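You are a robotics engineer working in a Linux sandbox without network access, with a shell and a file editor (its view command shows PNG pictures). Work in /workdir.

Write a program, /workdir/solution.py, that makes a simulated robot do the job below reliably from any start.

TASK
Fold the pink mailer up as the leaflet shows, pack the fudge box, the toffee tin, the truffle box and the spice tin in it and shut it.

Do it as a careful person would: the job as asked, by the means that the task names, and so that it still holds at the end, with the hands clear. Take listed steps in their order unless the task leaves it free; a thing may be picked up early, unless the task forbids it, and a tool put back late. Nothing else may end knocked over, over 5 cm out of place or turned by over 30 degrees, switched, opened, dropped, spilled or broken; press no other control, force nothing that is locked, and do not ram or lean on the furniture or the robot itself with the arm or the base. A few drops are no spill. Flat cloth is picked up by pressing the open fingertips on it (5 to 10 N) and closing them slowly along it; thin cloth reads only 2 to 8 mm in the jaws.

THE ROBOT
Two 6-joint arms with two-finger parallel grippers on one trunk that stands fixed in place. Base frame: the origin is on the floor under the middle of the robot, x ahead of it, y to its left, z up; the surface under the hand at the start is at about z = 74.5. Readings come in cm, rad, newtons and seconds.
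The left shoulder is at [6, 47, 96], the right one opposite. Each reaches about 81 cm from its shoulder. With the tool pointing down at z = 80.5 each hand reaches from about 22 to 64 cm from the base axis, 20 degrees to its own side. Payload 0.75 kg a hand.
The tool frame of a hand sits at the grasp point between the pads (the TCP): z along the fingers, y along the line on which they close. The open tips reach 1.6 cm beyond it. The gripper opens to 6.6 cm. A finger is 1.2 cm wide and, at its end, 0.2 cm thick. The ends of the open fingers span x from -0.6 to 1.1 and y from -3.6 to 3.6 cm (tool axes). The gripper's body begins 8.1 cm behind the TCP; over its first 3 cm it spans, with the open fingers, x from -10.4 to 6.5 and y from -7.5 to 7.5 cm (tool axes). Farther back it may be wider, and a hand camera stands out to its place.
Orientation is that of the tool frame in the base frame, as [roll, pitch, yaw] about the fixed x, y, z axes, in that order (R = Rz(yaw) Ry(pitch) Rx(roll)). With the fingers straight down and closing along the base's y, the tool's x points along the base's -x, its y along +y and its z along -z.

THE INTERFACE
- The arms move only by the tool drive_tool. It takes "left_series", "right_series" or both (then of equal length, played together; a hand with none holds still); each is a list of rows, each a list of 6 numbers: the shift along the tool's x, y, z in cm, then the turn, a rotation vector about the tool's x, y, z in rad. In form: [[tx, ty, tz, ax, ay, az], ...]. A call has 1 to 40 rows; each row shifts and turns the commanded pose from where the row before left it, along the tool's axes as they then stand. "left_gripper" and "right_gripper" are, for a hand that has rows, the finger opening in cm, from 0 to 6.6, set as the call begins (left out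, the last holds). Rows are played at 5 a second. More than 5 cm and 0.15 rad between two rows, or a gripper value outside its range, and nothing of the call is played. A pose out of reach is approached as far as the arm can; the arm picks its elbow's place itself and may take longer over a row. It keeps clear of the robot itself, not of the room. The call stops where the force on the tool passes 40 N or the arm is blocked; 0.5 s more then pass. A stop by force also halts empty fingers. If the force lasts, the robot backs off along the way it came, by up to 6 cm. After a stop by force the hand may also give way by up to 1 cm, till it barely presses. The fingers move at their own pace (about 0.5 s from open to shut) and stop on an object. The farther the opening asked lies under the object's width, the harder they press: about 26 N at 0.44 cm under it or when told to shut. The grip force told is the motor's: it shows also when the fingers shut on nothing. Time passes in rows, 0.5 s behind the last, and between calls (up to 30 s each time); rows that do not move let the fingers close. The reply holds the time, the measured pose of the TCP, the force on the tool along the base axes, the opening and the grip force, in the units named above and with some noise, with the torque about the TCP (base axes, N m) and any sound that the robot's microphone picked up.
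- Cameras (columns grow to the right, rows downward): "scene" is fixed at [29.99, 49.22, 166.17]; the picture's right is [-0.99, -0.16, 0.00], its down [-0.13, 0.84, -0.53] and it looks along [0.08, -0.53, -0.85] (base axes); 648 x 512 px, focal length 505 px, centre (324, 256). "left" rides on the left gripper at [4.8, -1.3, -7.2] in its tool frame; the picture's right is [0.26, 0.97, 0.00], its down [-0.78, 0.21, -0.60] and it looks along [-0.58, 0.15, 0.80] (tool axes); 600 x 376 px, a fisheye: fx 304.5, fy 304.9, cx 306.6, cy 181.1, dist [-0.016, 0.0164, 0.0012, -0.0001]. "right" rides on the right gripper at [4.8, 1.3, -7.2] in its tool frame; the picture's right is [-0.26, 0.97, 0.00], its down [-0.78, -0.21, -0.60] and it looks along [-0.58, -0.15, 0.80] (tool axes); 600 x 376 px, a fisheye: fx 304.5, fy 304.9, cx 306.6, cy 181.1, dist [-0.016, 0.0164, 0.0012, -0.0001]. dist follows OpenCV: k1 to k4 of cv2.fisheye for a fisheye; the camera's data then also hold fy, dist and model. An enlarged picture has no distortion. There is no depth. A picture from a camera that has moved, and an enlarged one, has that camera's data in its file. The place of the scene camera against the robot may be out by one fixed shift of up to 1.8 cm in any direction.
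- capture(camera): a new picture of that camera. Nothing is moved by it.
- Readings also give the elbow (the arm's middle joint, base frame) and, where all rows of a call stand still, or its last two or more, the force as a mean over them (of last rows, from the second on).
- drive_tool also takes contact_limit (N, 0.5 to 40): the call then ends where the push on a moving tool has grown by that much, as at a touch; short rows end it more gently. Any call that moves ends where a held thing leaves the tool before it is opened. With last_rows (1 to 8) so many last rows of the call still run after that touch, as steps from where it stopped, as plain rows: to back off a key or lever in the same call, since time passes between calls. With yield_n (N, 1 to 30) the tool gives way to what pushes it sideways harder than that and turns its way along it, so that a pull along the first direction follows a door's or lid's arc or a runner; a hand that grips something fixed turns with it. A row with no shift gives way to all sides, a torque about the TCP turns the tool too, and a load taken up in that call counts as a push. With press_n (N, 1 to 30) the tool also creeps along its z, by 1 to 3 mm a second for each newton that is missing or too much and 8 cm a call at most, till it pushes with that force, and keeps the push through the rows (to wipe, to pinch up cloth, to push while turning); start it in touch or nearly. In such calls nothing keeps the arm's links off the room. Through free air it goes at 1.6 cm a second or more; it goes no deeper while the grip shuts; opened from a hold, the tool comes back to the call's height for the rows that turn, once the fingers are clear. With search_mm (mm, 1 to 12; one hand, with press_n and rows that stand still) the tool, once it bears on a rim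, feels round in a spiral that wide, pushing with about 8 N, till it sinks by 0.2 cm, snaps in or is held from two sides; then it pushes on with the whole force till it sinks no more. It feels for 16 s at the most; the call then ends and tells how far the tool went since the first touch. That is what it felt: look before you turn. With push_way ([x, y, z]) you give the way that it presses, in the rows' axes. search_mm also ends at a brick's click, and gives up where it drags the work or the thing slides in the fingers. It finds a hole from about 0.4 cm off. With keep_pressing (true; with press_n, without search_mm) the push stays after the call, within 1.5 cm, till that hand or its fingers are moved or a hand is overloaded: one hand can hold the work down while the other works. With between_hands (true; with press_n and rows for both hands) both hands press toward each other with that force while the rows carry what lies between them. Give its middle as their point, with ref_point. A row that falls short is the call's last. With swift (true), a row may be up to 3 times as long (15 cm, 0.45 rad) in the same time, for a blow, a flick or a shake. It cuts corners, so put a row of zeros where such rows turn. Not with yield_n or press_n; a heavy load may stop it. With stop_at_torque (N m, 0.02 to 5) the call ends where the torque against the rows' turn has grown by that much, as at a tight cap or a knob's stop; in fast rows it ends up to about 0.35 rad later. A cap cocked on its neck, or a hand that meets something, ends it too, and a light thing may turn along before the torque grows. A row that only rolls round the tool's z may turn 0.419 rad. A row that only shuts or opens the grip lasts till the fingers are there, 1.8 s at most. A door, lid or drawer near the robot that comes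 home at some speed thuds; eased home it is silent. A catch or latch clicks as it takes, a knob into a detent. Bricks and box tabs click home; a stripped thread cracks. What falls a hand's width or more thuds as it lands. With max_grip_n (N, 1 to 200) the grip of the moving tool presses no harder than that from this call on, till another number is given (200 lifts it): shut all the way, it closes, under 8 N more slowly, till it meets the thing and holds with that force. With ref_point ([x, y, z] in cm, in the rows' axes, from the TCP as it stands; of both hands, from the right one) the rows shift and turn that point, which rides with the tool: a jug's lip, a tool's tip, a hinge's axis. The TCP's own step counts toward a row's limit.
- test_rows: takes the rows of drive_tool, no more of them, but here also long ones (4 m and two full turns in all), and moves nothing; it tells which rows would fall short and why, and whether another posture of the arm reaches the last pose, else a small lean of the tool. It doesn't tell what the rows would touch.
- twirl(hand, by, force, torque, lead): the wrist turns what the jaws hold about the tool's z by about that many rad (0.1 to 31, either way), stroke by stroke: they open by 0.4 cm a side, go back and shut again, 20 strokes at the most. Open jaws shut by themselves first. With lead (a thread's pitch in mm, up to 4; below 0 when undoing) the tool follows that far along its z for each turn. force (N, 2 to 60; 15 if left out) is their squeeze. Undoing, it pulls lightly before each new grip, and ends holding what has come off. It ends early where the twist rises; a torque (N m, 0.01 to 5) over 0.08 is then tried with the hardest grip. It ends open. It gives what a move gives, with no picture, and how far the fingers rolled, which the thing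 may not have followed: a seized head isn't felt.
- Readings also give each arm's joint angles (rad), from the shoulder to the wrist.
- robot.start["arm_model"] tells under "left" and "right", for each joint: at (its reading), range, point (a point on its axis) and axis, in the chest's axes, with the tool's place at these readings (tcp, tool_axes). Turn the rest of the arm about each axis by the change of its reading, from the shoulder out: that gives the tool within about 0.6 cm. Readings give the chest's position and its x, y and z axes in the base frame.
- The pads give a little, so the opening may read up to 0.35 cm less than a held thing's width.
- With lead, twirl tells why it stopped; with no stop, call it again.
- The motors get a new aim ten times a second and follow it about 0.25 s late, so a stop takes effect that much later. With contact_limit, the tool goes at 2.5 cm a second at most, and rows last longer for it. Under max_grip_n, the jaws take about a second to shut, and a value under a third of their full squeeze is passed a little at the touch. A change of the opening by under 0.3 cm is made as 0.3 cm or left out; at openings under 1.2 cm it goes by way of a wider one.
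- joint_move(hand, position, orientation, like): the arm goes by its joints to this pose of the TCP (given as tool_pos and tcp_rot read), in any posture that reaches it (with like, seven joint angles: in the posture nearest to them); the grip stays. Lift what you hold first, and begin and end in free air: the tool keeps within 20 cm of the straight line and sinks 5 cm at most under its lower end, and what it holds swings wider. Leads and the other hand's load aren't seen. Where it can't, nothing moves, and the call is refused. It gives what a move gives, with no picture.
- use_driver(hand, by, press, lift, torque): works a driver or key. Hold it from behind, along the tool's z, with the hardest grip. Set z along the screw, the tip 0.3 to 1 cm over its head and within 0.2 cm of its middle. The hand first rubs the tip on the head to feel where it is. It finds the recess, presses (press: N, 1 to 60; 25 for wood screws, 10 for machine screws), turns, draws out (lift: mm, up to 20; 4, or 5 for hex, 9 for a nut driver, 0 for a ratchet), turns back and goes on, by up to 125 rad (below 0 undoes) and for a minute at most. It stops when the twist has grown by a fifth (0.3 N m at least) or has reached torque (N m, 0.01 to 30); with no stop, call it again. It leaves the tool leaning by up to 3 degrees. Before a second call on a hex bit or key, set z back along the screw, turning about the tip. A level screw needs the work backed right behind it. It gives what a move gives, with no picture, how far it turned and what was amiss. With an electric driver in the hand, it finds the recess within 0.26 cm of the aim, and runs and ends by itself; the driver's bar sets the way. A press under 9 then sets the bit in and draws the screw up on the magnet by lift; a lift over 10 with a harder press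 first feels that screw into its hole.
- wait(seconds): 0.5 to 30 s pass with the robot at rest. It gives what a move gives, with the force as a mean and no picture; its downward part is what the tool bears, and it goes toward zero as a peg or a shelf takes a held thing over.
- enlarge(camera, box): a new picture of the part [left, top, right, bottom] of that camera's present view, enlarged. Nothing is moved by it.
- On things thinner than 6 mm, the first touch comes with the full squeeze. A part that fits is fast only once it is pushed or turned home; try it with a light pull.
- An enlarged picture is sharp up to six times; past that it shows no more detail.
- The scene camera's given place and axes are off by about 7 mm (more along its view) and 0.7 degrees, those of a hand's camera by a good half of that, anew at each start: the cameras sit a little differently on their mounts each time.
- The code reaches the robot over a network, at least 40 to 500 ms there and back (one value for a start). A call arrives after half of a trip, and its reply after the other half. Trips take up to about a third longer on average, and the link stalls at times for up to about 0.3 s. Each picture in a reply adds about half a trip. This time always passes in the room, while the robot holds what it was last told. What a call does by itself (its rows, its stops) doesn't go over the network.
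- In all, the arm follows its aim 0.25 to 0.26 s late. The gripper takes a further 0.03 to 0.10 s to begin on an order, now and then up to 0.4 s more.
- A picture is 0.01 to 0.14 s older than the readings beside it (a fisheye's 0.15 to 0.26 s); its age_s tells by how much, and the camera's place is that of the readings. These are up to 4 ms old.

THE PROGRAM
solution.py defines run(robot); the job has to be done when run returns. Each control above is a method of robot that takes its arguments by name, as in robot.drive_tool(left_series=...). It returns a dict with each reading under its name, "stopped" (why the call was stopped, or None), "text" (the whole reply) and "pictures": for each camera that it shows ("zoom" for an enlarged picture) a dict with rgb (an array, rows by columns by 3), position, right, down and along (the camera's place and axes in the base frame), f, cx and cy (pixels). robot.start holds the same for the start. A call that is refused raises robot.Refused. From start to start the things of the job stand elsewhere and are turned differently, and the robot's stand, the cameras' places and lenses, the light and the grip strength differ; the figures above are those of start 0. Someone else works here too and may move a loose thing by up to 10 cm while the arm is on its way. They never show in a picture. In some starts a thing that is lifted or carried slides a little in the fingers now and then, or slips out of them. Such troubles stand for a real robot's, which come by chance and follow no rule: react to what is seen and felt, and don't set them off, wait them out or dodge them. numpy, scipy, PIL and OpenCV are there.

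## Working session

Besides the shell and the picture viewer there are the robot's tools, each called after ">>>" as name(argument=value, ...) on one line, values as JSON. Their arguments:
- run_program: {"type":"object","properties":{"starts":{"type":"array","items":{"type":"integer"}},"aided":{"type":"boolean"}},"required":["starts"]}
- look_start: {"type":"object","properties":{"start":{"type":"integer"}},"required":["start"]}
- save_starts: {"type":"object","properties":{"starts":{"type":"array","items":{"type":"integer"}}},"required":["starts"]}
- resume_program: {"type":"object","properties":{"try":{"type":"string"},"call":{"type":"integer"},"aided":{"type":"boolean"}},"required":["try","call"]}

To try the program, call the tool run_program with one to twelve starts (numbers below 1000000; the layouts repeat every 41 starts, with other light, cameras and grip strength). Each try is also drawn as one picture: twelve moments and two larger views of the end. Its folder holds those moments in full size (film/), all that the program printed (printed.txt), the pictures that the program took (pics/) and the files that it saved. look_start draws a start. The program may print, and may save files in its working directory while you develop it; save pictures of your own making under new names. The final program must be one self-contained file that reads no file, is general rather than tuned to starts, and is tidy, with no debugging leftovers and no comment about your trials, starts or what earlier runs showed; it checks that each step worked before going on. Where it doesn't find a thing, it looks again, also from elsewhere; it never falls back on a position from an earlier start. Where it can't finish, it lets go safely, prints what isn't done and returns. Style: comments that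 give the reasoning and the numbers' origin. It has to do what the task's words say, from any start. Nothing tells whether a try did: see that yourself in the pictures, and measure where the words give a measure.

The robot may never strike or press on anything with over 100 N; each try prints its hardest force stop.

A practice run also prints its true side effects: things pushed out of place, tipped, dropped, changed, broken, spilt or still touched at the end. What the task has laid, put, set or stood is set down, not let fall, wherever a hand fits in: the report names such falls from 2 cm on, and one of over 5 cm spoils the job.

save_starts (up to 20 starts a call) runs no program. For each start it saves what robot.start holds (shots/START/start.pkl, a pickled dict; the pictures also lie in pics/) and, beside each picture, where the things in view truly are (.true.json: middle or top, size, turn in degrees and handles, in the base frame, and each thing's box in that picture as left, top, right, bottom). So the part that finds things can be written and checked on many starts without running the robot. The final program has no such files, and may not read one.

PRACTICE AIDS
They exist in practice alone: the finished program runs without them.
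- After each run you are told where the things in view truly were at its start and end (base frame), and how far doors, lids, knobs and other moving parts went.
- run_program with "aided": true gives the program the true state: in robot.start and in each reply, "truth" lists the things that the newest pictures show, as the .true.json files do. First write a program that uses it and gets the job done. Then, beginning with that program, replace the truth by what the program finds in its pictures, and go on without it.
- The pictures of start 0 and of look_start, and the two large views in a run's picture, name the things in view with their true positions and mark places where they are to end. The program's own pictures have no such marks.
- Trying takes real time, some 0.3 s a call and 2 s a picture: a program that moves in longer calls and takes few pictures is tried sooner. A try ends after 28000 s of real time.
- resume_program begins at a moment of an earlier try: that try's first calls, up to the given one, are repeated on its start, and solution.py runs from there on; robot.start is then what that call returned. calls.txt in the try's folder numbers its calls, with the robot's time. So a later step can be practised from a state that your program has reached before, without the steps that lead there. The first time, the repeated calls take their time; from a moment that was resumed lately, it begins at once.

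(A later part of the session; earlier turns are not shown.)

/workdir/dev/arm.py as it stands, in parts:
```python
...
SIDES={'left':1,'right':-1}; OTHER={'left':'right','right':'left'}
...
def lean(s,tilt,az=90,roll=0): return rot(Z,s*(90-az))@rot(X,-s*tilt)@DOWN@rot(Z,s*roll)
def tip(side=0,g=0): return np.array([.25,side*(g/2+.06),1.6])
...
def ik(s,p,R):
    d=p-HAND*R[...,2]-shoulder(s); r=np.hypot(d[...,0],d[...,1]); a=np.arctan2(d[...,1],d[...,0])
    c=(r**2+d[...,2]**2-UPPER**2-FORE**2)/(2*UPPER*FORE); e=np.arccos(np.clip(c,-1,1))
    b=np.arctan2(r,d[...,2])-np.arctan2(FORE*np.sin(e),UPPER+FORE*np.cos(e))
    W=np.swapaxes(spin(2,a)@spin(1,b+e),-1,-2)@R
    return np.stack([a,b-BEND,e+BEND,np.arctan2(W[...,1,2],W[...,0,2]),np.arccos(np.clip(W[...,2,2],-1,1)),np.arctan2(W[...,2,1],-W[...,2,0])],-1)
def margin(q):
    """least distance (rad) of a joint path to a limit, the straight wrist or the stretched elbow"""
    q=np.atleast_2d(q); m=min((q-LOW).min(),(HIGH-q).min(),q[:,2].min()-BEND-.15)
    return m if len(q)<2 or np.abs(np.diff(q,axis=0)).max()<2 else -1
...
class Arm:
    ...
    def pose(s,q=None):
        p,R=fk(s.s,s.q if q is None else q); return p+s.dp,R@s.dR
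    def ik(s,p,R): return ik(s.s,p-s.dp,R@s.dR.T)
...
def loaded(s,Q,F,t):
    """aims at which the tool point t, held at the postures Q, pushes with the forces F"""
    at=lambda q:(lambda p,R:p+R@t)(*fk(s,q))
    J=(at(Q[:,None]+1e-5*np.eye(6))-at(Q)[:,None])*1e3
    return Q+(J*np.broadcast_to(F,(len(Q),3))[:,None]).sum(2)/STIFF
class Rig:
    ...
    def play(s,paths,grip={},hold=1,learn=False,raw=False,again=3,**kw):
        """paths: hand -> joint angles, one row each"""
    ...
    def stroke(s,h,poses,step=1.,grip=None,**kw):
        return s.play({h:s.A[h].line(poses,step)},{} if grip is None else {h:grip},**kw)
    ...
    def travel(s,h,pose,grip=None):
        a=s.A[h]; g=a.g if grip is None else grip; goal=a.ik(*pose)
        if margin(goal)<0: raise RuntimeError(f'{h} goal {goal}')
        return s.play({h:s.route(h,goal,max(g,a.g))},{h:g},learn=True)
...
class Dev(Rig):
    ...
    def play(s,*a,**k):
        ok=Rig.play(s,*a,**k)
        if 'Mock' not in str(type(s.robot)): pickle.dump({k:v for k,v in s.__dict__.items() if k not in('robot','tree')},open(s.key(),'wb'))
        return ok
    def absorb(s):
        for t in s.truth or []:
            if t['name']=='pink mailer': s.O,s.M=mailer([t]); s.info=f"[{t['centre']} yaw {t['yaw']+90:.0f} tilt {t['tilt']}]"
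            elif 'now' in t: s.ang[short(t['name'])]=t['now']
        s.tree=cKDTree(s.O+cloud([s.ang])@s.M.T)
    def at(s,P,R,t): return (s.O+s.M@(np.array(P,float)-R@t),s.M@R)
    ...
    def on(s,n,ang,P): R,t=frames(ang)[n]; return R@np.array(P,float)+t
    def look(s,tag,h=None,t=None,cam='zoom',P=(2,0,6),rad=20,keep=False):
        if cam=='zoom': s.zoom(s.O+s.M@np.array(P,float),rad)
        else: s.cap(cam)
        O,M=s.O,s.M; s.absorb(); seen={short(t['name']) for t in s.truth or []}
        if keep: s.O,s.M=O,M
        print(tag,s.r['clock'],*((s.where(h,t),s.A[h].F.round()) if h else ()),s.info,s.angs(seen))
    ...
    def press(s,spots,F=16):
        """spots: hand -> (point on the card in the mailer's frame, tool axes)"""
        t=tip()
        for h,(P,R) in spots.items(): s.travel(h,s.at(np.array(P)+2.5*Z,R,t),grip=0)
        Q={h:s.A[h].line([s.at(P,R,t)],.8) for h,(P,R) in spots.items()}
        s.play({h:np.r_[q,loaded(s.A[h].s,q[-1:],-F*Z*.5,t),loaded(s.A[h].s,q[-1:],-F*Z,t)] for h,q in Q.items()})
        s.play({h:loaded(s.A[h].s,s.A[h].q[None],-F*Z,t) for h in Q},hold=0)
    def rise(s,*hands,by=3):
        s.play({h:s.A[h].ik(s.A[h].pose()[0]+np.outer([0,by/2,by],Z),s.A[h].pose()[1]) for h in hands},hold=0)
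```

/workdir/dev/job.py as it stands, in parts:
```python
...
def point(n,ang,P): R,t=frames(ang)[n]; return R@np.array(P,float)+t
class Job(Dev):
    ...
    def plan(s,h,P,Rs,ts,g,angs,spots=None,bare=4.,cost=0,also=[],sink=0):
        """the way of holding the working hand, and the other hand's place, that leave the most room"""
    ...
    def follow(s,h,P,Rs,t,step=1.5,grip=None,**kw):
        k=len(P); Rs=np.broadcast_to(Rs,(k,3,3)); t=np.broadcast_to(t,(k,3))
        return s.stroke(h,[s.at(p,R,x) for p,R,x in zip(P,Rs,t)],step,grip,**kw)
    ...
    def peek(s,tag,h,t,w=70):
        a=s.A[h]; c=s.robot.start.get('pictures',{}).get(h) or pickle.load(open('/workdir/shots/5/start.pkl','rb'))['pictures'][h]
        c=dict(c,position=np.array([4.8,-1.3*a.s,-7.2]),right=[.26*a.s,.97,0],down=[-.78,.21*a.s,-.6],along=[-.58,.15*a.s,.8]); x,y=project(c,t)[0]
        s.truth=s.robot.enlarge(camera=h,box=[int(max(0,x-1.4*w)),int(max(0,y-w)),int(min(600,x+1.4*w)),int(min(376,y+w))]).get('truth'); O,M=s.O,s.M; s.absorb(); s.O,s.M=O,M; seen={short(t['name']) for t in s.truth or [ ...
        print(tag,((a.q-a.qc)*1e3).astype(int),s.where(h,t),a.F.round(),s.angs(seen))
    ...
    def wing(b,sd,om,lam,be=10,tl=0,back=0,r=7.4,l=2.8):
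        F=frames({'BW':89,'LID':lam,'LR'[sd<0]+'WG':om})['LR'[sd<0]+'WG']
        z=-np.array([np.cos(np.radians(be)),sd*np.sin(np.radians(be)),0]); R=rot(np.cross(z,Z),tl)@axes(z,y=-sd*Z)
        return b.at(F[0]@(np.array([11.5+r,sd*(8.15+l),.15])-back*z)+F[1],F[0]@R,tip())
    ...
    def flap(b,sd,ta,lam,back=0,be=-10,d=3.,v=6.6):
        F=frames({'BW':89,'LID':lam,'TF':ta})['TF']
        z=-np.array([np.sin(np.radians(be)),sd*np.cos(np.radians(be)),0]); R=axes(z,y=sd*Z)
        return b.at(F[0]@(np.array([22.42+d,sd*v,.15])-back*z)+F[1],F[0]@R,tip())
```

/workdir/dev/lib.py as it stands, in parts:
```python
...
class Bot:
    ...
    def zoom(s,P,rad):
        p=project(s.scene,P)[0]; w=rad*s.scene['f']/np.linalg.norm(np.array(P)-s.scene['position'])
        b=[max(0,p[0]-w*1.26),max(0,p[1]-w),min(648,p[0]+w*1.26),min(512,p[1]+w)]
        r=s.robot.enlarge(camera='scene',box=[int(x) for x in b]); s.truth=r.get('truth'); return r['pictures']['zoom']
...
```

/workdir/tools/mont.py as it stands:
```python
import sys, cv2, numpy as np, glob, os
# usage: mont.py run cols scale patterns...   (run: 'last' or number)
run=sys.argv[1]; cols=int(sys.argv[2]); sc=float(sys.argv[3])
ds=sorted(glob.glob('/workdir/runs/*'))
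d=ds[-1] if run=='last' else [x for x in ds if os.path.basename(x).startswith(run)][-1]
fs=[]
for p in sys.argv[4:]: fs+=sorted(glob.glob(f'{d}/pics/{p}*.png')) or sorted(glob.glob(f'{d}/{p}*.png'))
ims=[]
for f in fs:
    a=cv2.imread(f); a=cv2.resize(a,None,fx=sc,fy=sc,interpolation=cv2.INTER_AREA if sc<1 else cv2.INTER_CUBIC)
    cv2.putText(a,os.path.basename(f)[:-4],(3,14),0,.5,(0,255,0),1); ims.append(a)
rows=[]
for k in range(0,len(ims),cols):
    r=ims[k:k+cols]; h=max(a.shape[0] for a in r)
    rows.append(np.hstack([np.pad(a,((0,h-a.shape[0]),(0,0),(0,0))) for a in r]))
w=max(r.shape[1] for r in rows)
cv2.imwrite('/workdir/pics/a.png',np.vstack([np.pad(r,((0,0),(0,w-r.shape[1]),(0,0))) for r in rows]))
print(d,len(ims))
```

>>> resume_program(try="090_start5", call=374, aided=true)

```text
start 5: the program ran to its end; ended at 654 s after 39 calls; force stops 0; side effects: none; picture: runs/093_start5/film.png
truly, at the start (base frame, cm): pink mailer middle [33.4, -2.4, 74.6], turned -93.0 degrees; fudge box middle [41.5, 40.4, 76.3], turned 143.0 degrees; pink mailer inside top [33.8, -2.4, 74.8], turned -93.0 degrees; toffee tin middle [35.6, 33.6, 76.3], turned 132.0 degrees; truffle box middle [34.4, -45.9, 76.3], turned 6.0 degrees; spice tin middle [34.0, -36.9, 76.3], turned -5.0 degrees; pink mailer left outer wall middle [34.2, 9.8, 74.6], turned to -0.0 degrees (shut 90.0, open 0.0); pink mailer left wall top middle [34.4, 13.1, 74.6], turned to 0.0 degrees (shut 90.0, open 0.0); pink mailer left inner wall middle [34.6, 16.2, 74.6], turned to 0.0 degrees (shut 90.0, open 0.0); pink mailer left front ear middle [25.7, 9.6, 74.6], turned to -0.0 degrees (shut 90.0, open 0.0); pink mailer left back ear middle [42.5, 8.6, 74.6],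 turned to 0.0 degrees (shut 90.0, open 0.0); pink mailer right inner wall middle [32.3, -21.0, 74.6], turned to 0.0 degrees (shut 90.0, open 0.0); pink mailer right wall top middle [32.5, -17.8, 74.6], turned to 0.0 degrees (shut 90.0, open 0.0); pink mailer front wall middle [24.9, -1.9, 74.6], turned to 0.0 degrees (shut 90.0, open 0.0); pink mailer back wall middle [42.0, -2.9, 74.6], turned to -0.0 degrees (shut 90.0, open 0.0); pink mailer right outer wall middle [32.7, -14.6, 74.6], turned to -0.0 degrees (shut 90.0, open 0.0)
truly, at the end (base frame, cm): pink mailer middle [41.6, -3.2, 81.6], turned -118.0 degrees; pink mailer inside top [41.4, -3.1, 82.0], turned -118.0 degrees; toffee tin middle [35.6, 33.6, 76.3], turned 132.0 degrees; truffle box middle [34.4, -45.9, 76.3], turned 6.0 degrees; spice tin middle [34.0, -36.9, 76.3], turned -5.0 degrees; pink mailer back wall middle [37.8, -1.2, 86.3], turned to 90.7 degrees (shut 90.0, open 0.0); pink mailer right back ear middle [34.3, -9.5, 83.9], turned to 89.5 degrees (shut 90.0, open 0.0); pink mailer right inner wall middle [35.1, -9.5, 80.8], turned to 85.4 degrees (shut 90.0, open 0.0); pink mailer right outer wall middle [34.7, -10.2, 80.8], turned to 89.5 degrees (shut 90.0, open 0.0); pink mailer front wall middle [40.5, -2.6, 75.4], turned to 90.1 degrees (shut 90.0, open 0.0); pink mailer right wall top middle [32.5, -8.6, 80.1], turned to 93.9 degrees (shut 90.0, open 0.0); pink mailer left inner wall middle [43.1, 5.8, 80.8], turned to 85.5 degrees (shut 90.0, open 0.0); pink mailer left outer wall middle [43.4, 6.4, 80.8], turned to 89.5 degrees (shut 90.0, open 0.0); pink mailer lid middle [31.6, 2.0, 81.8], turned to 24.9 degrees (shut 90.0, open 0.0); pink mailer left front ear middle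 [44.1, 5.7, 77.8], turned to 89.5 degrees (shut 90.0, open 0.0); pink mailer right lid wing middle [28.2, -6.8, 80.5], turned to 55.2 degrees (shut 90.0, open 0.0)
truly, parts that move: pink mailer left outer wall turns from 90 (shut) to 0 (open) degrees: -0 at the start, -0 to 89.5 on the way, 89.5 at the end; pink mailer left wall top turns from 90 (shut) to 0 (open) degrees: 0 at the start, 0 to 95.5 on the way, 95.5 at the end; pink mailer left inner wall turns from 90 (shut) to 0 (open) degrees: 0 at the start, 0 to 87.1 on the way, 85.5 at the end; pink mailer left front ear turns from 90 (shut) to 0 (open) degrees: -0 at the start, -0 to 89.5 on the way, 89.5 at the end; pink mailer left back ear turns from 90 (shut) to 0 (open) degrees: 0 at the start, 0 to 0 on the way, 0 at the end; pink mailer right inner wall turns from 90 (shut) to 0 (open) degrees: 0 at the start, 0 to 87.5 on the way, 85.4 at the end; pink mailer right wall top turns from 90 (shut) to 0 (open) degrees: 0 at the start, 0 to 95.5 on the way, 93.9 at the end; pink mailer front wall turns from 90 (shut) to 0 (open) degrees: 0 at the start, 0 to 90.1 on the way, 90.1 at the end
state 598.6 0.08
eased 0.29 600.9 [[40.8, -2.1, 74.7] yaw 1 tilt 0] FW=89? LID=44 TF=-0? LWG=88 RWG=93
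open 2.49 602.7 [[39.4, -1.5, 74.6] yaw 9 tilt 0] FW=89? LID=30 TF=-0? LWG=82 RWG=82
off 2.49 604.9 [[39.4, -1.6, 74.6] yaw 9 tilt 0] FW=89? LID=30 TF=-0 LWG=82 RWG=82
down 0.0 616.0 [[31.5, -2.4, 74.6] yaw -6 tilt 0] FW=89 LID=31 TF=-0 LWG=82 RWG=82
up 0.0 619.1 [[31.5, -2.4, 74.6] yaw -6 tilt 0] FW=89? LID=31 TF=-0 LWG=82 RWG=82
pinch 0.26 627.7 [[30.8, -1.8, 75.0] yaw -4 tilt 3] FW=89 LID=32 TF=16 LWG=83 RWG=84
(60, 52) 0.2 631.0 [[43.6, -3.4, 83.3] yaw -6 tilt 79] FW=89 LID=26 TF=5 LWG=56 RWG=64
(100, 52) 0.2 633.6 [[42.9, -3.3, 93.3] yaw -7 tilt 119] FW=89 LID=26 TF=5 LWG=51 RWG=63
(116, 52) 0.2 635.5 [[40.8, -3.1, 97.0] yaw -8 tilt 136] FW=89 LID=26 TF=5 LWG=50 RWG=63
(116, 62) 0.2 637.1 [[37.9, -2.8, 97.1] yaw -8 tilt 146] FW=89 LID=26 TF=5 LWG=50 RWG=62
(110, 70) 0.2 638.7 [[36.9, -2.6, 96.0] yaw -8 tilt 148] FW=89 LID=26 TF=5 LWG=50 RWG=62
in [ -1 -13  -9   0  -8   7] [-4.45 -6.31  7.52] [5. 3. 4.] FW=89 LID=26 TF=5 LWG=50 RWG=62
open 2.49 640.4 [[45.7, -3.2, 81.6] yaw -12 tilt 105] FW=90 LID=25 TF=3 LWG=50 RWG=55
off 2.49 642.5 [[45.7, -3.2, 81.6] yaw -12 tilt 105] FW=90 LID=25 TF=3 LWG=50 RWG=55
down 0.0 650.3 [[42.2, -3.2, 81.6] yaw -25 tilt 105] FW=90 LID=25 TF=3? LWG=50? RWG=55?
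pressed 0.0 651.8 [[41.6, -3.2, 81.6] yaw -28 tilt 105] FW=90 LID=25 TF=3? LWG=50? RWG=55?
end 0.0 653.6 [[41.6, -3.2, 81.6] yaw -28 tilt 105] FW=90 LID=25 TF=3? LWG=50? RWG=55?
```

```bash
cd /workdir; cat runs/090*/solution.py runs/091*/solution.py; cat runs/091*/printed.txt | cut -c1-170; cat runs/090*/calls.txt | sed -n 348,380p | cut -c1-60 | paste -sd' '
```

```text
import sys; sys.path.insert(0,'/workdir/dev')
from job import *
def run(robot):
    b=Job(robot); h='right'; a=b.A[h]; b.show='RWT RIW'.split(); t=tip()
    R=rot(Y,-22)@DOWN@rot(Z,90)
    b.travel(h,b.at((-2.5,-8.5,9),R,t),0); b.follow(h,[(-2.5,-8.5,6.5)],R,t,.8)
    for F in(10,20):
        b.play({h:loaded(a.s,a.q[None],-F*Z,t)},hold=2); b.peek(f'{F}',h,t,200)
    b.rise(h); b.let_go('left',4); b.show='LID LWG RWG TF'.split(); b.look('off',P=(0,0,9),rad=14)
    b.travel('left',(np.array([33,27,100.]),DOWN));  b.travel('right',(np.array([33,-27,100.]),DOWN))
    b.wings()
import sys; sys.path.insert(0,'/workdir/dev')
from job import *
def run(robot):
    b=Job(robot); h='right'; a=b.A[h]; s=a.s; b.show='LID LWG RWG TF'.split(); t=tip(); lam=33
    b.travel('left',(np.array([33,27,100.]),DOWN))
    b.travel(h,b.flap(s,0,lam,5),5); b.stroke(h,[b.flap(s,0,lam)],1.2); b.play({h:a.qd[None]},{h:0},hold=2)
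    def tell(tag): b.peek(f'{tag} {a.open} {a.F.round()}',h,t,300); b.look(tag,P=(0,0,9),rad=14,keep=True)
    tell('pinch')
    for K in([(10,40),(30,45),(60,45)],[(85,45),(100,47)],[(108,50)],[(116,54)],[(116,62)],[(108,68)]):
        b.stroke(h,[b.flap(s,*k) for k in K],1.); tell(K[-1])
state 602.2 0.12
pinch 0.2 [-6. -4.  5.] [ 0 -9  0  1 10 12] [-1.55 -6.58 17.72] [-6. -4.  5.] LID=26 TF=4 LWG=82? RWG=76
pinch 617.8 [[39.4, -1.5, 74.6] yaw 4 tilt 0] LID=26 TF=4 LWG=82? RWG=76
(60, 45) 0.2 [13.  2.  6.] [ -8  -5 -20  22  21   4] [-3.84 -6.66 14.8 ] [13.  2.  6.] LID=28 TF=75 LWG=82? RWG=71
(60, 45) 621.6 [[39.6, -1.6, 74.9] yaw 2 tilt 3] LID=28 TF=76 LWG=82? RWG=71
(100, 47) 0.64 [ 7. -2. 17.] [  0 -28  -8  15  27  88] [-3.41 -6.38 13.68] [ 7. -2. 17.] LID=28 TF=99 LWG=82? RWG=64
(100, 47) 624.6 [[36.9, -0.5, 75.2] yaw 17 tilt 3] LID=28 TF=100 LWG=82? RWG=64
(108, 50) 0.99 [ 0. -4. 29.] [  0 -49 -16  12  43 130] [-3.26 -6.22 13.56] [ 0. -4. 29.] LID=28 TF=102 LWG=82? RWG=62
(108, 50) 626.6 [[35.3, -0.2, 75.5] yaw 26 tilt 5] LID=28 TF=102 LWG=62 RWG=62
   NOTE 628.4 ['stopped in row 3 (right hand): the arm was blocked; the commanded pose is now the measured one']
(116, 54) 0.99 [-3. -3.  3.] [0 0 0 0 0 0] [-2.79 -6.28 13.43] [-3. -3.  3.] LID=28 TF=118 LWG=62? RWG=58
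(116, 54) 628.4 [[33.2, 0.0, 76.7] yaw 39 tilt 11] LID=27 TF=118 LWG=61 RWG=58
   NOTE 631.4 ['stopped in row 7 (right hand): the held thing left the tool; the commanded pose is now the measured one']
(116, 62) 0.0 [  8.   5. -10.] [-1 22 -6  2 -3 -3] [-4.03 -6.67  8.03] [  8.   5. -10.] LID=26 TF=68 LWG=61? RWG=52
(116, 62) 632.6 [[29.2, -1.5, 74.7] yaw 64 tilt 0] LID=26 TF=68 LWG=61? RWG=52
(108, 68) 0.0 [4. 2. 3.] [ -1 -16  -3   5  -5  -2] [-4.62 -6.68  7.16] [4. 2. 3.] LID=26 TF=68 LWG=61? RWG=52
(108, 68) 634.5 [[29.2, -1.5, 74.7] yaw 64 tilt 0] LID=26 TF=68 LWG=61? RWG=52
348 549.3 s enlarge 349 550.9 s drive_tool 350 551.1 s enlarge 351 551.4 s enlarge 352 560.0 s drive_tool 353 561.7 s drive_tool 354 563.0 s drive_tool 355 563.2 s enlarge 356 564.6 s drive_tool 357 564.9 s enlarge 358 566.5 s drive_tool 359 567.7 s drive_tool 360 569.6 s drive_tool 361 569.8 s enlarge 362 575.6 s drive_tool 363 579.8 s drive_tool 364 582.9 s drive_tool 365 586.2 s drive_tool 366 588.1 s drive_tool 367 589.6 s drive_tool 368 589.9 s enlarge 369 593.7 s drive_tool 370 593.9 s enlarge 371 596.1 s drive_tool 372 596.4 s enlarge 373 598.6 s drive_tool 374 598.8 s enlarge 375 600.0 s drive_tool 376 600.1 s enlarge 377 602.2 s drive_tool 378 602.4 s enlarge
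```

```bash
cd /workdir; cat runs/090*/printed.txt | cut -c1-170 | head -8; python3 - <<'E'
import json,glob
for f in glob.glob('shots/5/pics/*scene*.true.json'):
    d=json.load(open(f))
    for t in (d if isinstance(d,list) else d['things']):
        if 'mailer' not in t['name'] or 'inside' in t['name']: print(t)
E
cat >> dev/job.py <<'E'
    def pack(b,h,name,P,al,tl,width,round_):
        a=b.A[h]; s=a.s; t=tip(); b.zoom(np.array([37,38*s,76.]),14); it=[x for x in b.truth if x['name']==name][0]; c=np.array(it['centre']); best=(-9,)
        for yaw in(np.arange(0,360,20) if round_ else it['yaw']+np.array([0,180])):
            R=rot(Z,yaw)@rot(Y,-al)@DOWN@rot(Z,180); p=np.r_[c[:2],76.1]-R@t; q=a.ik(p,R); m=min(margin(q),.5)-.05*np.abs(q-a.q).sum()
            if m>best[0]: best=(m,p,R,yaw)
        m,p,R,yaw=best; print(name,it['yaw'],yaw,m)
        b.travel(h,(p+6*Z,R),6.6); b.stroke(h,[(p,R)],1.5); b.play({h:a.qd[None]},{h:0},hold=5,max_grip_n=8); print('  grip',a.open,b.r[h+'_gripper_force'])
        b.stroke(h,[(p+8*Z,R)],2); R=rot(X,s*tl)@rot(Y,-al)@DOWN@rot(Z,180); P=np.array([*P,1.1+np.sin(np.radians(tl))*width/2])
        b.travel(h,b.at(P+[-1.5,0,7.5],R,t)); b.follow(h,[P+[0,0,2.5],P],R,t,1.); b.peek('down',h,t,300)
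        b.play({h:a.qd[None]},{h:width+.6},hold=2); p,Q=a.pose(); b.stroke(h,[(p-2*Q[:,2]+Z,Q),(p-6*Q[:,2]+3*Z,Q)],1.5,max_grip_n=200); b.peek('off',h,t,300)
        print([(x['name'],b.M.T@(np.array(x['centre'])-b.O),x['yaw'],x.get('tilt')) for x in b.truth if 'mailer' not in x['name']]); b.absorb(); print(b.info)
E
cat > solution.py <<'E'
import sys; sys.path.insert(0,'/workdir/dev')
from job import *
def run(robot):
    b=Job(robot); b.show=['LID']
    b.pack('left','fudge box',(0,5.2),22,17,4,False)
    b.pack('left','toffee tin',(2.8,0),33,0,4.6,True)
    b.travel('left',(np.array([33,27,100.]),DOWN))
    b.pack('right','truffle box',(0,-5.3),22,17,3.6,False)
    b.pack('right','spice tin',(-2.1,0),10,0,4.6,True)
    b.travel('right',(np.array([33,-27,100.]),DOWN)); b.look('end',P=(0,0,2),rad=10)
E
tools/py tools/dry.py t579.8 2>&1 | tail -30
```

```text
state 550.9 0.16
10 [  4 -34 -16  -8  -2   2] [-2.13 -8.89  6.35] [ 2.  5. 12.] RWT=81 RIW=98
20 [  3 -61 -26 -21  -7   0] [-2.14 -8.89  6.22] [ 7. 14. 24.] RWT=91 RIW=88
off 569.6 [[40.4, -1.0, 74.6] yaw -6 tilt 0] LID=9? TF=-0? LWG=19 RWG=-1
pinch [0.2, 0.2] [ 2. -1.  6.] 589.6 [  4.8  -11.07  13.21] [3. 2. 6.] [[40.5, -1.2, 74.7] yaw -4 tilt 0] LID=10 TF=-0 LWG=15 RWG=1
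folded [0.38, 0.35] [ 9. -7.  1.] 593.7 [ 2.35 -8.14 12.93] [2. 1. 9.] [[40.2, -1.6, 74.8] yaw -4 tilt 1] LID=11 TF=-0 LWG=92 RWG=99
35 [0.43, 0.29] [ 2. -1.  9.] 596.1 [-0.28 -7.97 10.76] [ 0. -1.  6.] [[40.5, -1.6, 74.6] yaw -2 tilt 0] LID=33 TF=-0 LWG=92 RWG=100
58 [0.43, 0.26] [ 0. -3. 11.] 598.6 [-1.67 -8.15  7.82] [ 1. -2.  4.] [[40.6, -1.6, 74.6] yaw -2 tilt 0] LID=33? TF=-0? LWG=88 RWG=92
{'name': 'fudge box', 'centre': [41.5, 40.4, 76.3], 'size': [6.2, 4.0, 2.0], 'yaw': 143.0, 'tilt': 0, 'foot_top_z': [75.3, 77.3], 'box': [372, 92, 403, 113]}
{'name': 'pink mailer inside', 'top': [33.8, -2.4, 74.8], 'size': [14.2, 8.6], 'yaw': -93.0}
{'name': 'toffee tin', 'centre': [35.6, 33.6, 76.3], 'size': [4.6, 4.6, 2.0], 'yaw': 132.0, 'tilt': 0, 'foot_top_z': [75.3, 77.3], 'box': [351, 106, 371, 124]}
{'name': 'truffle box', 'centre': [34.4, -45.9, 76.3], 'size': [6.6, 3.6, 2.1], 'yaw': 6.0, 'tilt': 0, 'foot_top_z': [75.3, 77.4], 'box': [270, 404, 323, 438]}
{'name': 'spice tin', 'centre': [34.0, -36.9, 76.3], 'size': [4.6, 4.6, 2.0], 'yaw': -5.0, 'tilt': 0, 'foot_top_z': [75.3, 77.3], 'box': [289, 346, 322, 381]}
state 579.8 0.0
fudge box 143.0 143.0 0.37740601196646506
  grip 0 0.0
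down [-3  5  1 -2 -5  3] [-0.13  5.2   1.37] [ 8. -6. -0.] LID=9?
off [-3  4  3 -3 -6  2] [-2.56  3.34 10.07] [ 8. -6. -0.] LID=9?
[('fudge box', array([-3.23, 41.29,  1.8 ]), 143.0, 0), ('toffee tin', array([-8.39, 33.91,  1.8 ]), 132.0, 0), ('truffle box', array([ -1.27, -45.28,   1.8 ]), 6.0, 0), ('spice tin', array([ -2.61, -36.37,   1.8 ]), -5.0, 0)]
[[40.4, -1.0, 74.6] yaw -6 tilt 0]
toffee tin 132.0 100 0.3346090173330791
  grip 0 0.0
down [-3  6  0 -3 -5  2] [ 2.7  -0.08  0.92] [ 8. -6. -0.] LID=9?
off [-3  4  2 -3 -6  2] [-0.74 -0.23  9.21] [ 8. -6. -0.] LID=9?
[('fudge box', array([-3.23, 41.29,  1.8 ]), 143.0, 0), ('toffee tin', array([-8.39, 33.91,  1.8 ]), 132.0, 0), ('truffle box', array([ -1.27, -45.28,   1.8 ]), 6.0, 0), ('spice tin', array([ -2.61, -36.37,   1.8 ]), -5.0, 0)]
[[40.4, -1.0, 74.6] yaw -6 tilt 0]
truffle box 6.0 186.0 0.38374832378975127
  grip 0 18.7
down [  0  17 -25   5   5  -7] [ 0.32 -5.35  1.03] [10.  9.  2.] LID=9?
off [ -1  17 -24   4   4  -6] [-1.38 -3.24 10.12] [10.  9.  2.] LID=9?
[('fudge box', array([-3.23, 41.29,  1.8 ]), 143.0, 0), ('toffee tin', array([-8.39, 33.91,  1.8 ]), 132.0, 0), ('truffle box', array([ -1.27, -45.28,   1.8 ]), 6.0, 0), ('spice tin', array([ -2.61, -36.37,   1.8 ]), -5.0, 0)]
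[[40.4, -1.0, 74.6] yaw -6 tilt 0]
spice tin -5.0 280 0.2847093830434342
  grip 0 18.7
down [  0  18 -25   5   7  -5] [-1.79 -0.11  0.6 ] [10.  9.  2.] LID=9?
off [ -1  17 -22   4   4  -4] [-2.3   0.23 10.24] [10.  9.  2.] LID=9?
[('fudge box', array([-3.23, 41.29,  1.8 ]), 143.0, 0), ('toffee tin', array([-8.39, 33.91,  1.8 ]), 132.0, 0), ('truffle box', array([ -1.27, -45.28,   1.8 ]), 6.0, 0), ('spice tin', array([ -2.61, -36.37,   1.8 ]), -5.0, 0)]
[[40.4, -1.0, 74.6] yaw -6 tilt 0]
end 671.4 [[40.4, -1.0, 74.6] yaw -6 tilt 0] LID=9?
dry ok 671.4
```

```bash
cd /workdir; cat >> dev/job.py <<'E'
    def wings2(b,top=68,k=dict(r=8.1,l=2.1,be=12)):
        lam=b.ang['LID']; om={h:b.ang['LR'[s<0]+'WG'] for h,s in SIDES.items()}; W=lambda *a,**x:b.wing(*a,**x,**k)
        for h,s in SIDES.items(): b.travel(h,W(s,om[h],lam,back=5),3)
        go=lambda f,xs,**k:b.play({h:b.A[h].ik(*map(np.array,zip(*[f(h,s,x) for x in xs]))) for h,s in SIDES.items()},**k)
        go(lambda h,s,x:W(s,om[h],lam,back=x),(4,3,2,1,0)); b.play({h:a.qd[None] for h,a in b.A.items()},{h:0 for h in SIDES},hold=2)
        tell=lambda tag,keep=True:b.look(f"{tag} {[a.open for a in b.A.values()]} {b.A['left'].F.round()}",'right',tip(),P=(2,0,9),rad=14,keep=keep)
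        tell('pinch'); go(lambda h,s,x:W(s,om[h]+x*(96-om[h]),lam,tl=10*x*x),np.linspace(0,1,15)[1:]); tell('folded')
        go(lambda h,s,x:W(s,np.interp(x,[35,58],[96,91]),x,tl=10),np.linspace(lam,top,16)[1:]); tell(top)
        go(lambda h,s,x:W(s,88,x,tl=10),np.linspace(top,37,8)[1:]); tell(37)
        go(lambda h,s,x:W(s,88,37,tl=10),(0,0),grip={h:2.5 for h in SIDES}); tell('open')
        go(lambda h,s,x:W(s,88,37,tl=10,back=x),(1,3,5,8,11)); tell('off',False)
    def wall_hold(b,h,F=14):
        s=b.A[h].s; P=np.array([-2.,9.1*s,6.15]); ways=[(t,az,ro) for t in(25,32,40) for az in(70,90,110,130) for ro in(90,-90,45,-45,0)]
        Rs=np.array([lean(s,*w) for w in ways]); i,_=b.plan(h,P[None],Rs,tip(),0,[{},{'LID':52,'TF':50},{'LID':70,'TF':110}],bare=3.5,cost=[w[0]*.01+(abs(w[2])<90)*.1 for w in ways]); print(ways[i])
        b.press({h:(P,Rs[i])},F); b.peek('held',h,tip(),200)
    def tuck(b,h,k=dict(be=-20,d=2.3,v=6.3)):
        a=b.A[h]; s=a.s; t=tip(); lam=b.ang['LID']
        def tell(tag,keep=True): b.look(f'{tag} {a.open} {a.F.round()}',P=(0,0,8),rad=13,keep=keep)
        b.travel(h,b.flap(s,0,lam,5,**k),6); b.stroke(h,[b.flap(s,0,lam,**k)],1.2); b.stroke(h,[b.flap(s,0,lam+4,**k)],.6,grip=0,hold=2)
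        tell('pinch')
        for K in([(5,48),(30,52),(60,52)],[(85,52),(100,52)],[(116,52)],[(116,62)],[(110,70)]):
            b.stroke(h,[b.flap(s,*x,**k) for x in K],1.); tell(K[-1])
        b.peek('in',h,t,300)
        b.play({h:a.q[None]},{h:2.5}); tell('open'); p,Q=a.pose(); b.stroke(h,[(p-5*Q[:,2],Q)],1.5); tell('off',False)
    def shut(b,h):
        a=b.A[h]; s=a.s; t=tip(); R=lean(s,20); on=lambda l,w:b.at(point('LID',{'BW':89,'LID':l},(20,2*s,-w)),R,t)
        def tell(tag,keep=True): b.look(f'{tag} {a.open} {a.F.round()}',P=(0,0,8),rad=13,keep=keep)
        b.travel(h,on(62,3.5),0); b.stroke(h,[on(l,.1) for l in(68,78,90)],1.); tell('down'); b.play({h:loaded(s,a.q[None],-10*Z,t)}); tell('pressed'); b.rise(h,by=6); tell('end',False)
E
cat >> solution.py <<'E'
    b.show='LID LWG RWG TF'.split(); b.wings2(); b.travel('right',(np.array([33,-27,100.]),DOWN)); b.wall_hold('left'); b.tuck('right'); b.shut('right'); b.rise('left',by=5); b.look('end')
E
tools/py tools/dry.py t579.8 2>&1 | tail -32 | cut -c1-120 | grep -v "^(\|^down\|^off"
```

```text
[('fudge box', array([-3.23, 41.29,  1.8 ]), 143.0, 0), ('toffee tin', array([-8.39, 33.91,  1.8 ]), 132.0, 0), ('truffl
[[40.4, -1.0, 74.6] yaw -6 tilt 0]
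spice tin -5.0 280 0.2847093830434342
  grip 0 18.7
[('fudge box', array([-3.23, 41.29,  1.8 ]), 143.0, 0), ('toffee tin', array([-8.39, 33.91,  1.8 ]), 132.0, 0), ('truffl
[[40.4, -1.0, 74.6] yaw -6 tilt 0]
end 671.4 [[40.4, -1.0, 74.6] yaw -6 tilt 0] LID=9?
pinch [0, 0] [ 8. -6. -0.] 681.4 [  4.76 -10.25  13.74] [10.  9.  2.] [[40.4, -1.0, 74.6] yaw -6 tilt 0] LID=9? TF=-0? L
folded [0, 0] [ 8. -6. -0.] 685.2 [ 2.75 -7.95 13.48] [10.  9.  2.] [[40.4, -1.0, 74.6] yaw -6 tilt 0] LID=9? TF=-0? LWG
68 [0, 0] [ 8. -6. -0.] 689.2 [-2.3  -7.78  7.28] [10.  9.  2.] [[40.4, -1.0, 74.6] yaw -6 tilt 0] LID=9? TF=-0? LWG=19 
37 [0, 0] [ 8. -6. -0.] 691.6 [-0.3  -8.02 11.72] [10.  9.  2.] [[40.4, -1.0, 74.6] yaw -6 tilt 0] LID=9? TF=-0? LWG=19 
open [2.5, 2.5] [ 8. -6. -0.] 693.0 [-0.3  -8.02 11.72] [10.  9.  2.] [[40.4, -1.0, 74.6] yaw -6 tilt 0] LID=9? TF=-0? L
  plan 9 [ 0.37 11.48  7.61]
held [-3  9 -2 -3  0  7] [-4.3  10.92  1.42] [ 8. -6. -0.] LID=9? TF=-0? LWG=19 RWG=-1
pinch 0 [10.  9.  2.] 712.0 [[40.4, -1.0, 74.6] yaw -6 tilt 0] LID=9? TF=-0? LWG=19 RWG=-1
in [  3  15 -15   2   1   3] [-4.42 -6.14  7.71] [10.  9.  2.] LID=9? TF=-0? LWG=19 RWG=-1
open 2.5 [10.  9.  2.] 724.6 [[40.4, -1.0, 74.6] yaw -6 tilt 0] LID=9? TF=-0? LWG=19 RWG=-1
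pressed 0 [10.  9.  2.] 735.2 [[40.4, -1.0, 74.6] yaw -6 tilt 0] LID=9? TF=-0? LWG=19 RWG=-1
end 0 [10.  9.  2.] 736.6 [[40.4, -1.0, 74.6] yaw -6 tilt 0] LID=9? TF=-0? LWG=19 RWG=-1
end 738.0 [[40.4, -1.0, 74.6] yaw -6 tilt 0] LID=9? TF=-0? LWG=19 RWG=-1
dry ok 738.0
```

>>> resume_program(try="090_start5", call=363, aided=true)

```text
start 5: the program ran to its end; ended at 761 s after 96 calls; force stops 0; side effects: gift flap is still touched; picture: runs/094_start5/film.png
truly, at the start (base frame, cm): pink mailer middle [33.4, -2.4, 74.6], turned -93.0 degrees; fudge box middle [41.5, 40.4, 76.3], turned 143.0 degrees; pink mailer inside top [33.8, -2.4, 74.8], turned -93.0 degrees; toffee tin middle [35.6, 33.6, 76.3], turned 132.0 degrees; truffle box middle [34.4, -45.9, 76.3], turned 6.0 degrees; spice tin middle [34.0, -36.9, 76.3], turned -5.0 degrees; pink mailer left outer wall middle [34.2, 9.8, 74.6], turned to -0.0 degrees (shut 90.0, open 0.0); pink mailer left wall top middle [34.4, 13.1, 74.6], turned to 0.0 degrees (shut 90.0, open 0.0); pink mailer left inner wall middle [34.6, 16.2, 74.6], turned to 0.0 degrees (shut 90.0, open 0.0); pink mailer left front ear middle [25.7, 9.6, 74.6], turned to -0.0 degrees (shut 90.0, open 0.0); pink mailer left back ear middle [42.5, 8.6, 74.6], turned to 0.0 degrees (shut 90.0, open 0.0); pink mailer right inner wall middle [32.3, -21.0, 74.6], turned to 0.0 degrees (shut 90.0, open 0.0); pink mailer right wall top middle [32.5, -17.8, 74.6], turned to 0.0 degrees (shut 90.0, open 0.0); pink mailer front wall middle [24.9, -1.9, 74.6], turned to 0.0 degrees (shut 90.0, open 0.0); pink mailer back wall middle [42.0, -2.9, 74.6], turned to -0.0 degrees (shut 90.0, open 0.0); pink mailer right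 outer wall middle [32.7, -14.6, 74.6], turned to -0.0 degrees (shut 90.0, open 0.0)
truly, at the end (base frame, cm): pink mailer middle [39.7, -0.5, 74.7], turned -57.0 degrees; fudge box middle [38.3, 4.9, 75.8], turned 35.0 degrees; pink mailer inside top [40.0, -0.3, 74.8], turned -57.0 degrees; toffee tin middle [41.9, -0.2, 75.8], turned 58.0 degrees; truffle box middle [43.2, -5.1, 75.9], turned -151.0 degrees; spice tin middle [37.5, -2.6, 75.8], turned 105.0 degrees; pink mailer left lid wing middle [35.8, 8.5, 84.7], turned to 48.8 degrees (shut 90.0, open 0.0); pink mailer left wall top middle [34.8, 7.1, 80.4], turned to 95.0 degrees (shut 90.0, open 0.0); pink mailer tuck flap middle [38.1, -1.5, 90.5], turned to 56.9 degrees (shut 90.0, open 0.0); pink mailer left back ear middle [37.4, 8.8, 77.4], turned to 89.5 degrees (shut 90.0, open 0.0); pink mailer left outer wall middle [34.6, 7.4, 77.6], turned to 89.6 degrees (shut 90.0, open 0.0); pink mailer left inner wall middle [34.9, 6.8, 77.5], turned to 85.2 degrees (shut 90.0, open 0.0); pink mailer front wall middle [34.9, -3.6, 77.5], turned to 89.5 degrees (shut 90.0, open 0.0); pink mailer lid middle [42.3, 1.2, 85.4], turned to 26.6 degrees (shut 90.0, open 0.0); pink mailer right wall top middle [44.5, -8.1, 80.4], turned to 95.0 degrees (shut 90.0, open 0.0); pink mailer right lid wing middle [46.1, -7.6, 84.7], turned to 52.9 degrees (shut 90.0, open 0.0)
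truly, parts that move: pink mailer left outer wall turns from 90 (shut) to 0 (open) degrees: -0 at the start, -0 to 89.6 on the way, 89.6 at the end; pink mailer left wall top turns from 90 (shut) to 0 (open) degrees: 0 at the start, 0 to 95.9 on the way, 95 at the end; pink mailer left inner wall turns from 90 (shut) to 0 (open) degrees: 0 at the start, 0 to 88.4 on the way, 85.2 at the end; pink mailer left front ear turns from 90 (shut) to 0 (open) degrees: -0 at the start, -0 to 89.5 on the way, 89.5 at the end; pink mailer left back ear turns from 90 (shut) to 0 (open) degrees: 0 at the start, 0 to 89.5 on the way, 89.5 at the end; pink mailer right inner wall turns from 90 (shut) to 0 (open) degrees: 0 at the start, 0 to 98.8 on the way, 84.3 at the end; pink mailer right wall top turns from 90 (shut) to 0 (open) degrees: 0 at the start, 0 to 96.2 on the way, 95 at the end; pink mailer front wall turns from 90 (shut) to 0 (open) degrees: 0 at the start, 0 to 89.5 on the way, 89.5 at the end
-1.4, 74.7] yaw -5 tilt 0] LID=10 TF=-0 LWG=16 RWG=-0
folded [0.35, 0.32] [ 12. -10.   2.] 702.2 [ 2.6  -8.17 13.66] [-2. -0.  7.] [[39.9, -1.9, 74.7] yaw -4 tilt 0] LID=9 TF=-0 LWG=90 RWG=97
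68 [0.41, 0.26] [-4.  8. 15.] 706.5 [-2.22 -8.14  7.47] [-2. -8.  4.] [[40.3, -2.0, 74.8] yaw -2 tilt 1] LID=9? TF=-0? LWG=88 RWG=92
37 [0.46, 0.29] [-1. -0.  0.] 709.1 [-0.73 -8.26 10.76] [-2.  1. -6.] [[37.9, -1.8, 77.6] yaw -3 tilt 29] LID=9? TF=-0? LWG=88 RWG=89
open [2.46, 2.49] [ 2. -4. -6.] 710.9 [-0.42 -8.11 11.46] [-1. -1. -7.] [[38.2, -1.5, 74.6] yaw -2 tilt 0] LID=30 TF=-0 LWG=82 RWG=82
off [2.46, 2.49] [  6. -11.  -4.] 713.3 [-7.09 -7.41 19.05] [ 1. -1. -8.] [[38.2, -1.5, 74.6] yaw -2 tilt 0] LID=30 TF=-0 LWG=82 RWG=82
  plan 46 [2.19 7.89 5.69]
(40, 90, -90)
held [ -3 -12  -6  -6   1   0] [-3.27 10.29  3.62] [1. 0. 5.] LID=30 TF=-0 LWG=82 RWG=82?
pinch 0.23 [10.  6. -0.] 731.9 [[38.2, -1.9, 74.7] yaw -1 tilt 0] LID=27 TF=4 LWG=76 RWG=76
(60, 52) 0.23 [10.  5. 11.] 736.1 [[35.3, -0.9, 74.9] yaw 15 tilt 2] LID=28 TF=76 LWG=68 RWG=70
   NOTE 739.0 ['stopped in row 8 (right hand): the arm was blocked; the commanded pose is now the measured one']
(100, 52) 0.81 [-1.  0.  4.] 739.0 [[35.1, -1.0, 74.8] yaw 17 tilt 2] LID=28 TF=98 LWG=62 RWG=64
   NOTE 740.9 ['stopped in row 5 (right hand): the arm was blocked; the commanded pose is now the measured one']
(116, 52) 0.87 [-1. -3.  3.] 740.9 [[35.2, -0.9, 75.0] yaw 18 tilt 4] LID=28 TF=101 LWG=60 RWG=63
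   NOTE 742.6 ['stopped in row 4 (right hand): the arm was blocked; the commanded pose is now the measured one']
(116, 62) 0.93 [-4. -2.  4.] 742.6 [[35.3, -0.8, 75.2] yaw 19 tilt 6] LID=28 TF=103 LWG=58 RWG=62
   NOTE 744.6 ['stopped in row 5 (right hand): the arm was blocked; the commanded pose is now the measured one']
(110, 70) 0.99 [-4. -3.  8.] 744.6 [[36.3, -0.4, 75.7] yaw 20 tilt 10] LID=28 TF=105 LWG=56 RWG=61
in [0 0 0 0 0 0] [-3.54 -5.78 14.28] [-4. -3.  8.] LID=28 TF=105 LWG=55 RWG=61
open 2.55 [-4. -3.  1.] 746.3 [[35.9, -0.7, 74.7] yaw 17 tilt 0] LID=27 TF=79 LWG=55 RWG=60
off 2.55 [10.  6. -8.] 748.6 [[35.9, -0.7, 74.7] yaw 17 tilt 0] LID=27? TF=60 LWG=55 RWG=59
down 0.0 [2. 3. 5.] 756.3 [[39.4, 0.6, 74.7] yaw 32 tilt 0] LID=27 TF=72 LWG=54 RWG=59?
pressed 0.0 [ 4.  5. 18.] 757.6 [[39.4, 0.6, 74.7] yaw 32 tilt 0] LID=27? TF=78 LWG=53 RWG=59?
end 0.0 [-2. -2. -8.] 759.3 [[39.4, 0.6, 74.7] yaw 32 tilt 0] LID=27 TF=57 LWG=50 RWG=59?
end 760.9 [[39.7, -0.5, 74.7] yaw 33 tilt 0] LID=27 TF=57 LWG=49 RWG=53
```

```bash
cd /workdir; head -26 runs/094*/printed.txt | cut -c1-330; ls runs/094*/pics | tr '\n' ' '
```

```text
state 579.8 0.02
fudge box 143.0 143.0 0.37740601196646506
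  grip 3.92 7.2
down [ 2 -9 -3 -2 10  6] [0.08 5.41 1.77] [-9. 16.  6.] LID=9
off [ 6 39  0  0  0  1] [-2.    4.09  8.87] [-1.  2. -7.] LID=10
[('fudge box', array([-0.09,  4.72,  1.3 ]), -9.0, 0), ('toffee tin', array([-8.39, 33.91,  1.8 ]), 132.0, 0), ('truffle box', array([ -1.27, -45.28,   1.8 ]), 6.0, 0), ('spice tin', array([ -2.61, -36.37,   1.8 ]), -5.0, 0)]
[[40.0, -1.3, 74.6] yaw -6 tilt 0]
toffee tin 132.0 100 0.33164693413442503
  grip 4.47 7.0
down [ -1 -11   8   3   1   0] [3.09 0.12 1.32] [-6.  9.  4.] LID=10
off [  1  28   1  11  -7 -10] [-0.21  0.41  8.57] [  8. -16.  -6.] LID=10
[('fudge box', array([0.04, 5.33, 1.3 ]), -12.0, 0), ('toffee tin', array([ 2.98, -0.59,  1.3 ]), 25.0, 0), ('truffle box', array([ -0.91, -44.94,   1.8 ]), 6.0, 0), ('spice tin', array([ -2.25, -36.03,   1.8 ]), -5.0, 0)]
[[40.0, -1.3, 74.6] yaw -6 tilt 0]
truffle box 6.0 186.0 0.38331140824037374
  grip 3.54 7.2
down [  1  -1 -13   3  10 -10] [ 0.28 -5.34  1.6 ] [-2. -3.  4.] LID=10
off [ 0 33  5 -2 -5  4] [-1.67 -3.99  9.08] [-1. -4. -8.] LID=10
[('fudge box', array([0.05, 5.23, 1.3 ]), -11.0, 0), ('toffee tin', array([ 2.99, -0.69,  1.3 ]), 25.0, 0), ('truffle box', array([ 0.08, -5.52,  1.3 ]), 175.0, 0), ('spice tin', array([ -2.25, -36.03,   1.8 ]), -5.0, 0)]
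[[40.0, -1.4, 74.6] yaw -6 tilt 0]
spice tin -5.0 280 0.2906795922472528
  grip 4.47 6.6
down [  2 -10  -6   1   3  -6] [-1.87 -0.17  1.24] [2. 5. 4.] LID=10?
off [ -4  32  15  -4 -11   2] [-2.45 -0.71  9.14] [-0. -3. -7.] LID=10
[('fudge box', array([0.04, 5.33, 1.3 ]), -11.0, 0), ('toffee tin', array([ 2.98, -0.59,  1.3 ]), 25.0, 0), ('truffle box', array([ 0.08, -5.52,  1.3 ]), 177.0, 0), ('spice tin', array([-1.96, -0.51,  1.3 ]), 73.0, 0)]
[[40.0, -1.4, 74.6] yaw -6 tilt 0]
end 688.0 [[40.0, -1.4, 74.6] yaw -6 tilt 0] LID=10?
439_zoom.json 439_zoom.png 441_zoom.json 441_zoom.png 448_zoom.json 448_zoom.png 451_zoom.json 451_zoom.png 452_zoom.json 452_zoom.png 460_zoom.json 460_zoom.png 463_zoom.json 463_zoom.png 465_zoom.json 465_zoom.png 473_zoom.json 473_zoom.png 476_zoom.json 476_zoom.png 477_zoom.json 477_zoom.png 484_zoom.json 484_zoom.png 487_zoom.json 487_zoom.png 490_zoom.json 490_zoom.png 495_zoom.json 495_zoom.png 497_zoom.json 497_zoom.png 499_zoom.json 499_zoom.png 501_zoom.json 501_zoom.png 503_zoom.json 503_zoom.png 505_zoom.json 505_zoom.png 510_zoom.json 510_zoom.png 515_zoom.json 515_zoom.png 517_zoom.json 517_zoom.png 519_zoom.json 519_zoom.png 521_zoom.json 521_zoom.png 523_zoom.json 523_zoom.png 525_zoom.json 525_zoom.png 526_zoom.json 526_zoom.png 528_zoom.json 528_zoom.png 530_zoom.json 530_zoom.png 533_zoom.json 533_zoom.png 535_zoom.json 535_zoom.png 537_zoom.json 537_zoom.png 539_zoom.json 539_zoom.png 
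```

```bash
cd /workdir; python3 tools/mont.py last 3 .62 490 499 501 503 510 517; python3 -c "
import cv2;print(cv2.imread('pics/a.png').shape)"
```

```text
/workdir/runs/094_start5 6
(689, 1206, 3)
```

View /workdir/pics/a.png

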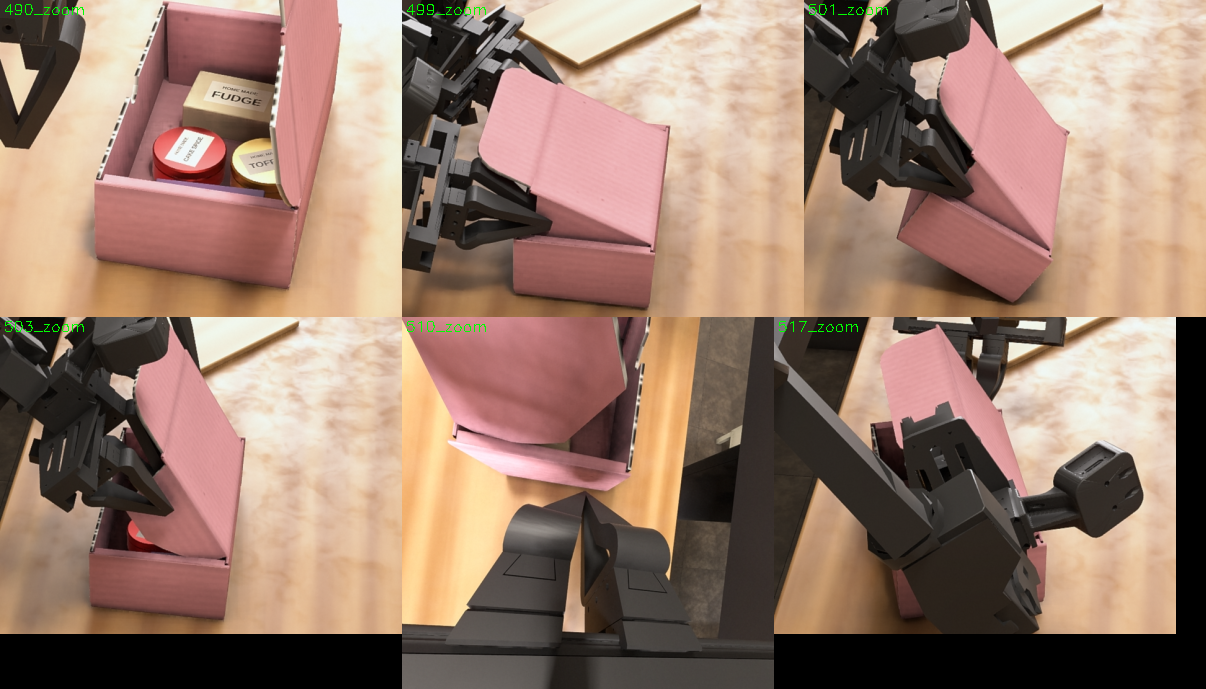

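```bash
cd /workdir
cat > solution.py <<'E'
import sys; sys.path.insert(0,'/workdir/dev')
from job import *
def run(robot):
    b=Job(robot); b.show='LID LWG RWG TF'.split(); h='right'; a=b.A[h]; s=a.s; t=tip(); k=dict(be=-20,d=2.3,v=6.3)
    b.travel('right',(np.array([33,-27,100.]),DOWN)); b.travel('left',(np.array([33,27,100.]),DOWN)); lam=30
    def tell(tag,keep=True): b.look(f'{tag} {a.open} {a.F.round()}',P=(0,0,8),rad=13,keep=keep)
    b.travel(h,b.flap(s,0,lam+6,5,**k),6.6); b.stroke(h,[b.flap(s,0,lam+6,**k)],1.2); b.peek('at',h,t,300); b.stroke(h,[b.flap(s,0,lam+16,**k)],.8,grip=0,hold=2)
    tell('pinch')
    for K in([(5,52),(30,55),(60,55)],[(85,55),(100,55)],[(118,55)],[(116,65)],[(110,74)]):
        b.stroke(h,[b.flap(s,*x,**k) for x in K],1.); tell(K[-1])
    b.peek('in',h,t,300)
    b.play({h:a.q[None]},{h:2.5}); tell('open'); p,Q=a.pose(); b.stroke(h,[(p-5*Q[:,2],Q)],1.5); tell('off',False)
    if b.ang['LID']>55: b.shut(h)
E
tools/py tools/dry.py t713.1 2>&1 | tail -3 | cut -c1-120; grep "^50[3-6] " runs/094*/calls.txt
```

```text
    import os; d=pickle.load(open(max(glob.glob(f'/workdir/dev/states/{k[1:]}_*'),key=os.path.getmtime),'rb')); s.start=
                                  ~~~^^^^^^^^^^^^^^^^^^^^^^^^^^^^^^^^^^^^^^^^^^^^^^^^^^^^^^^^^^^^^^^^^^
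ValueError: max() iterable argument is empty
```

>>> resume_program(try="094_start5", call=505, aided=true)

```text
refused: call: 1 to 459 in that try
```

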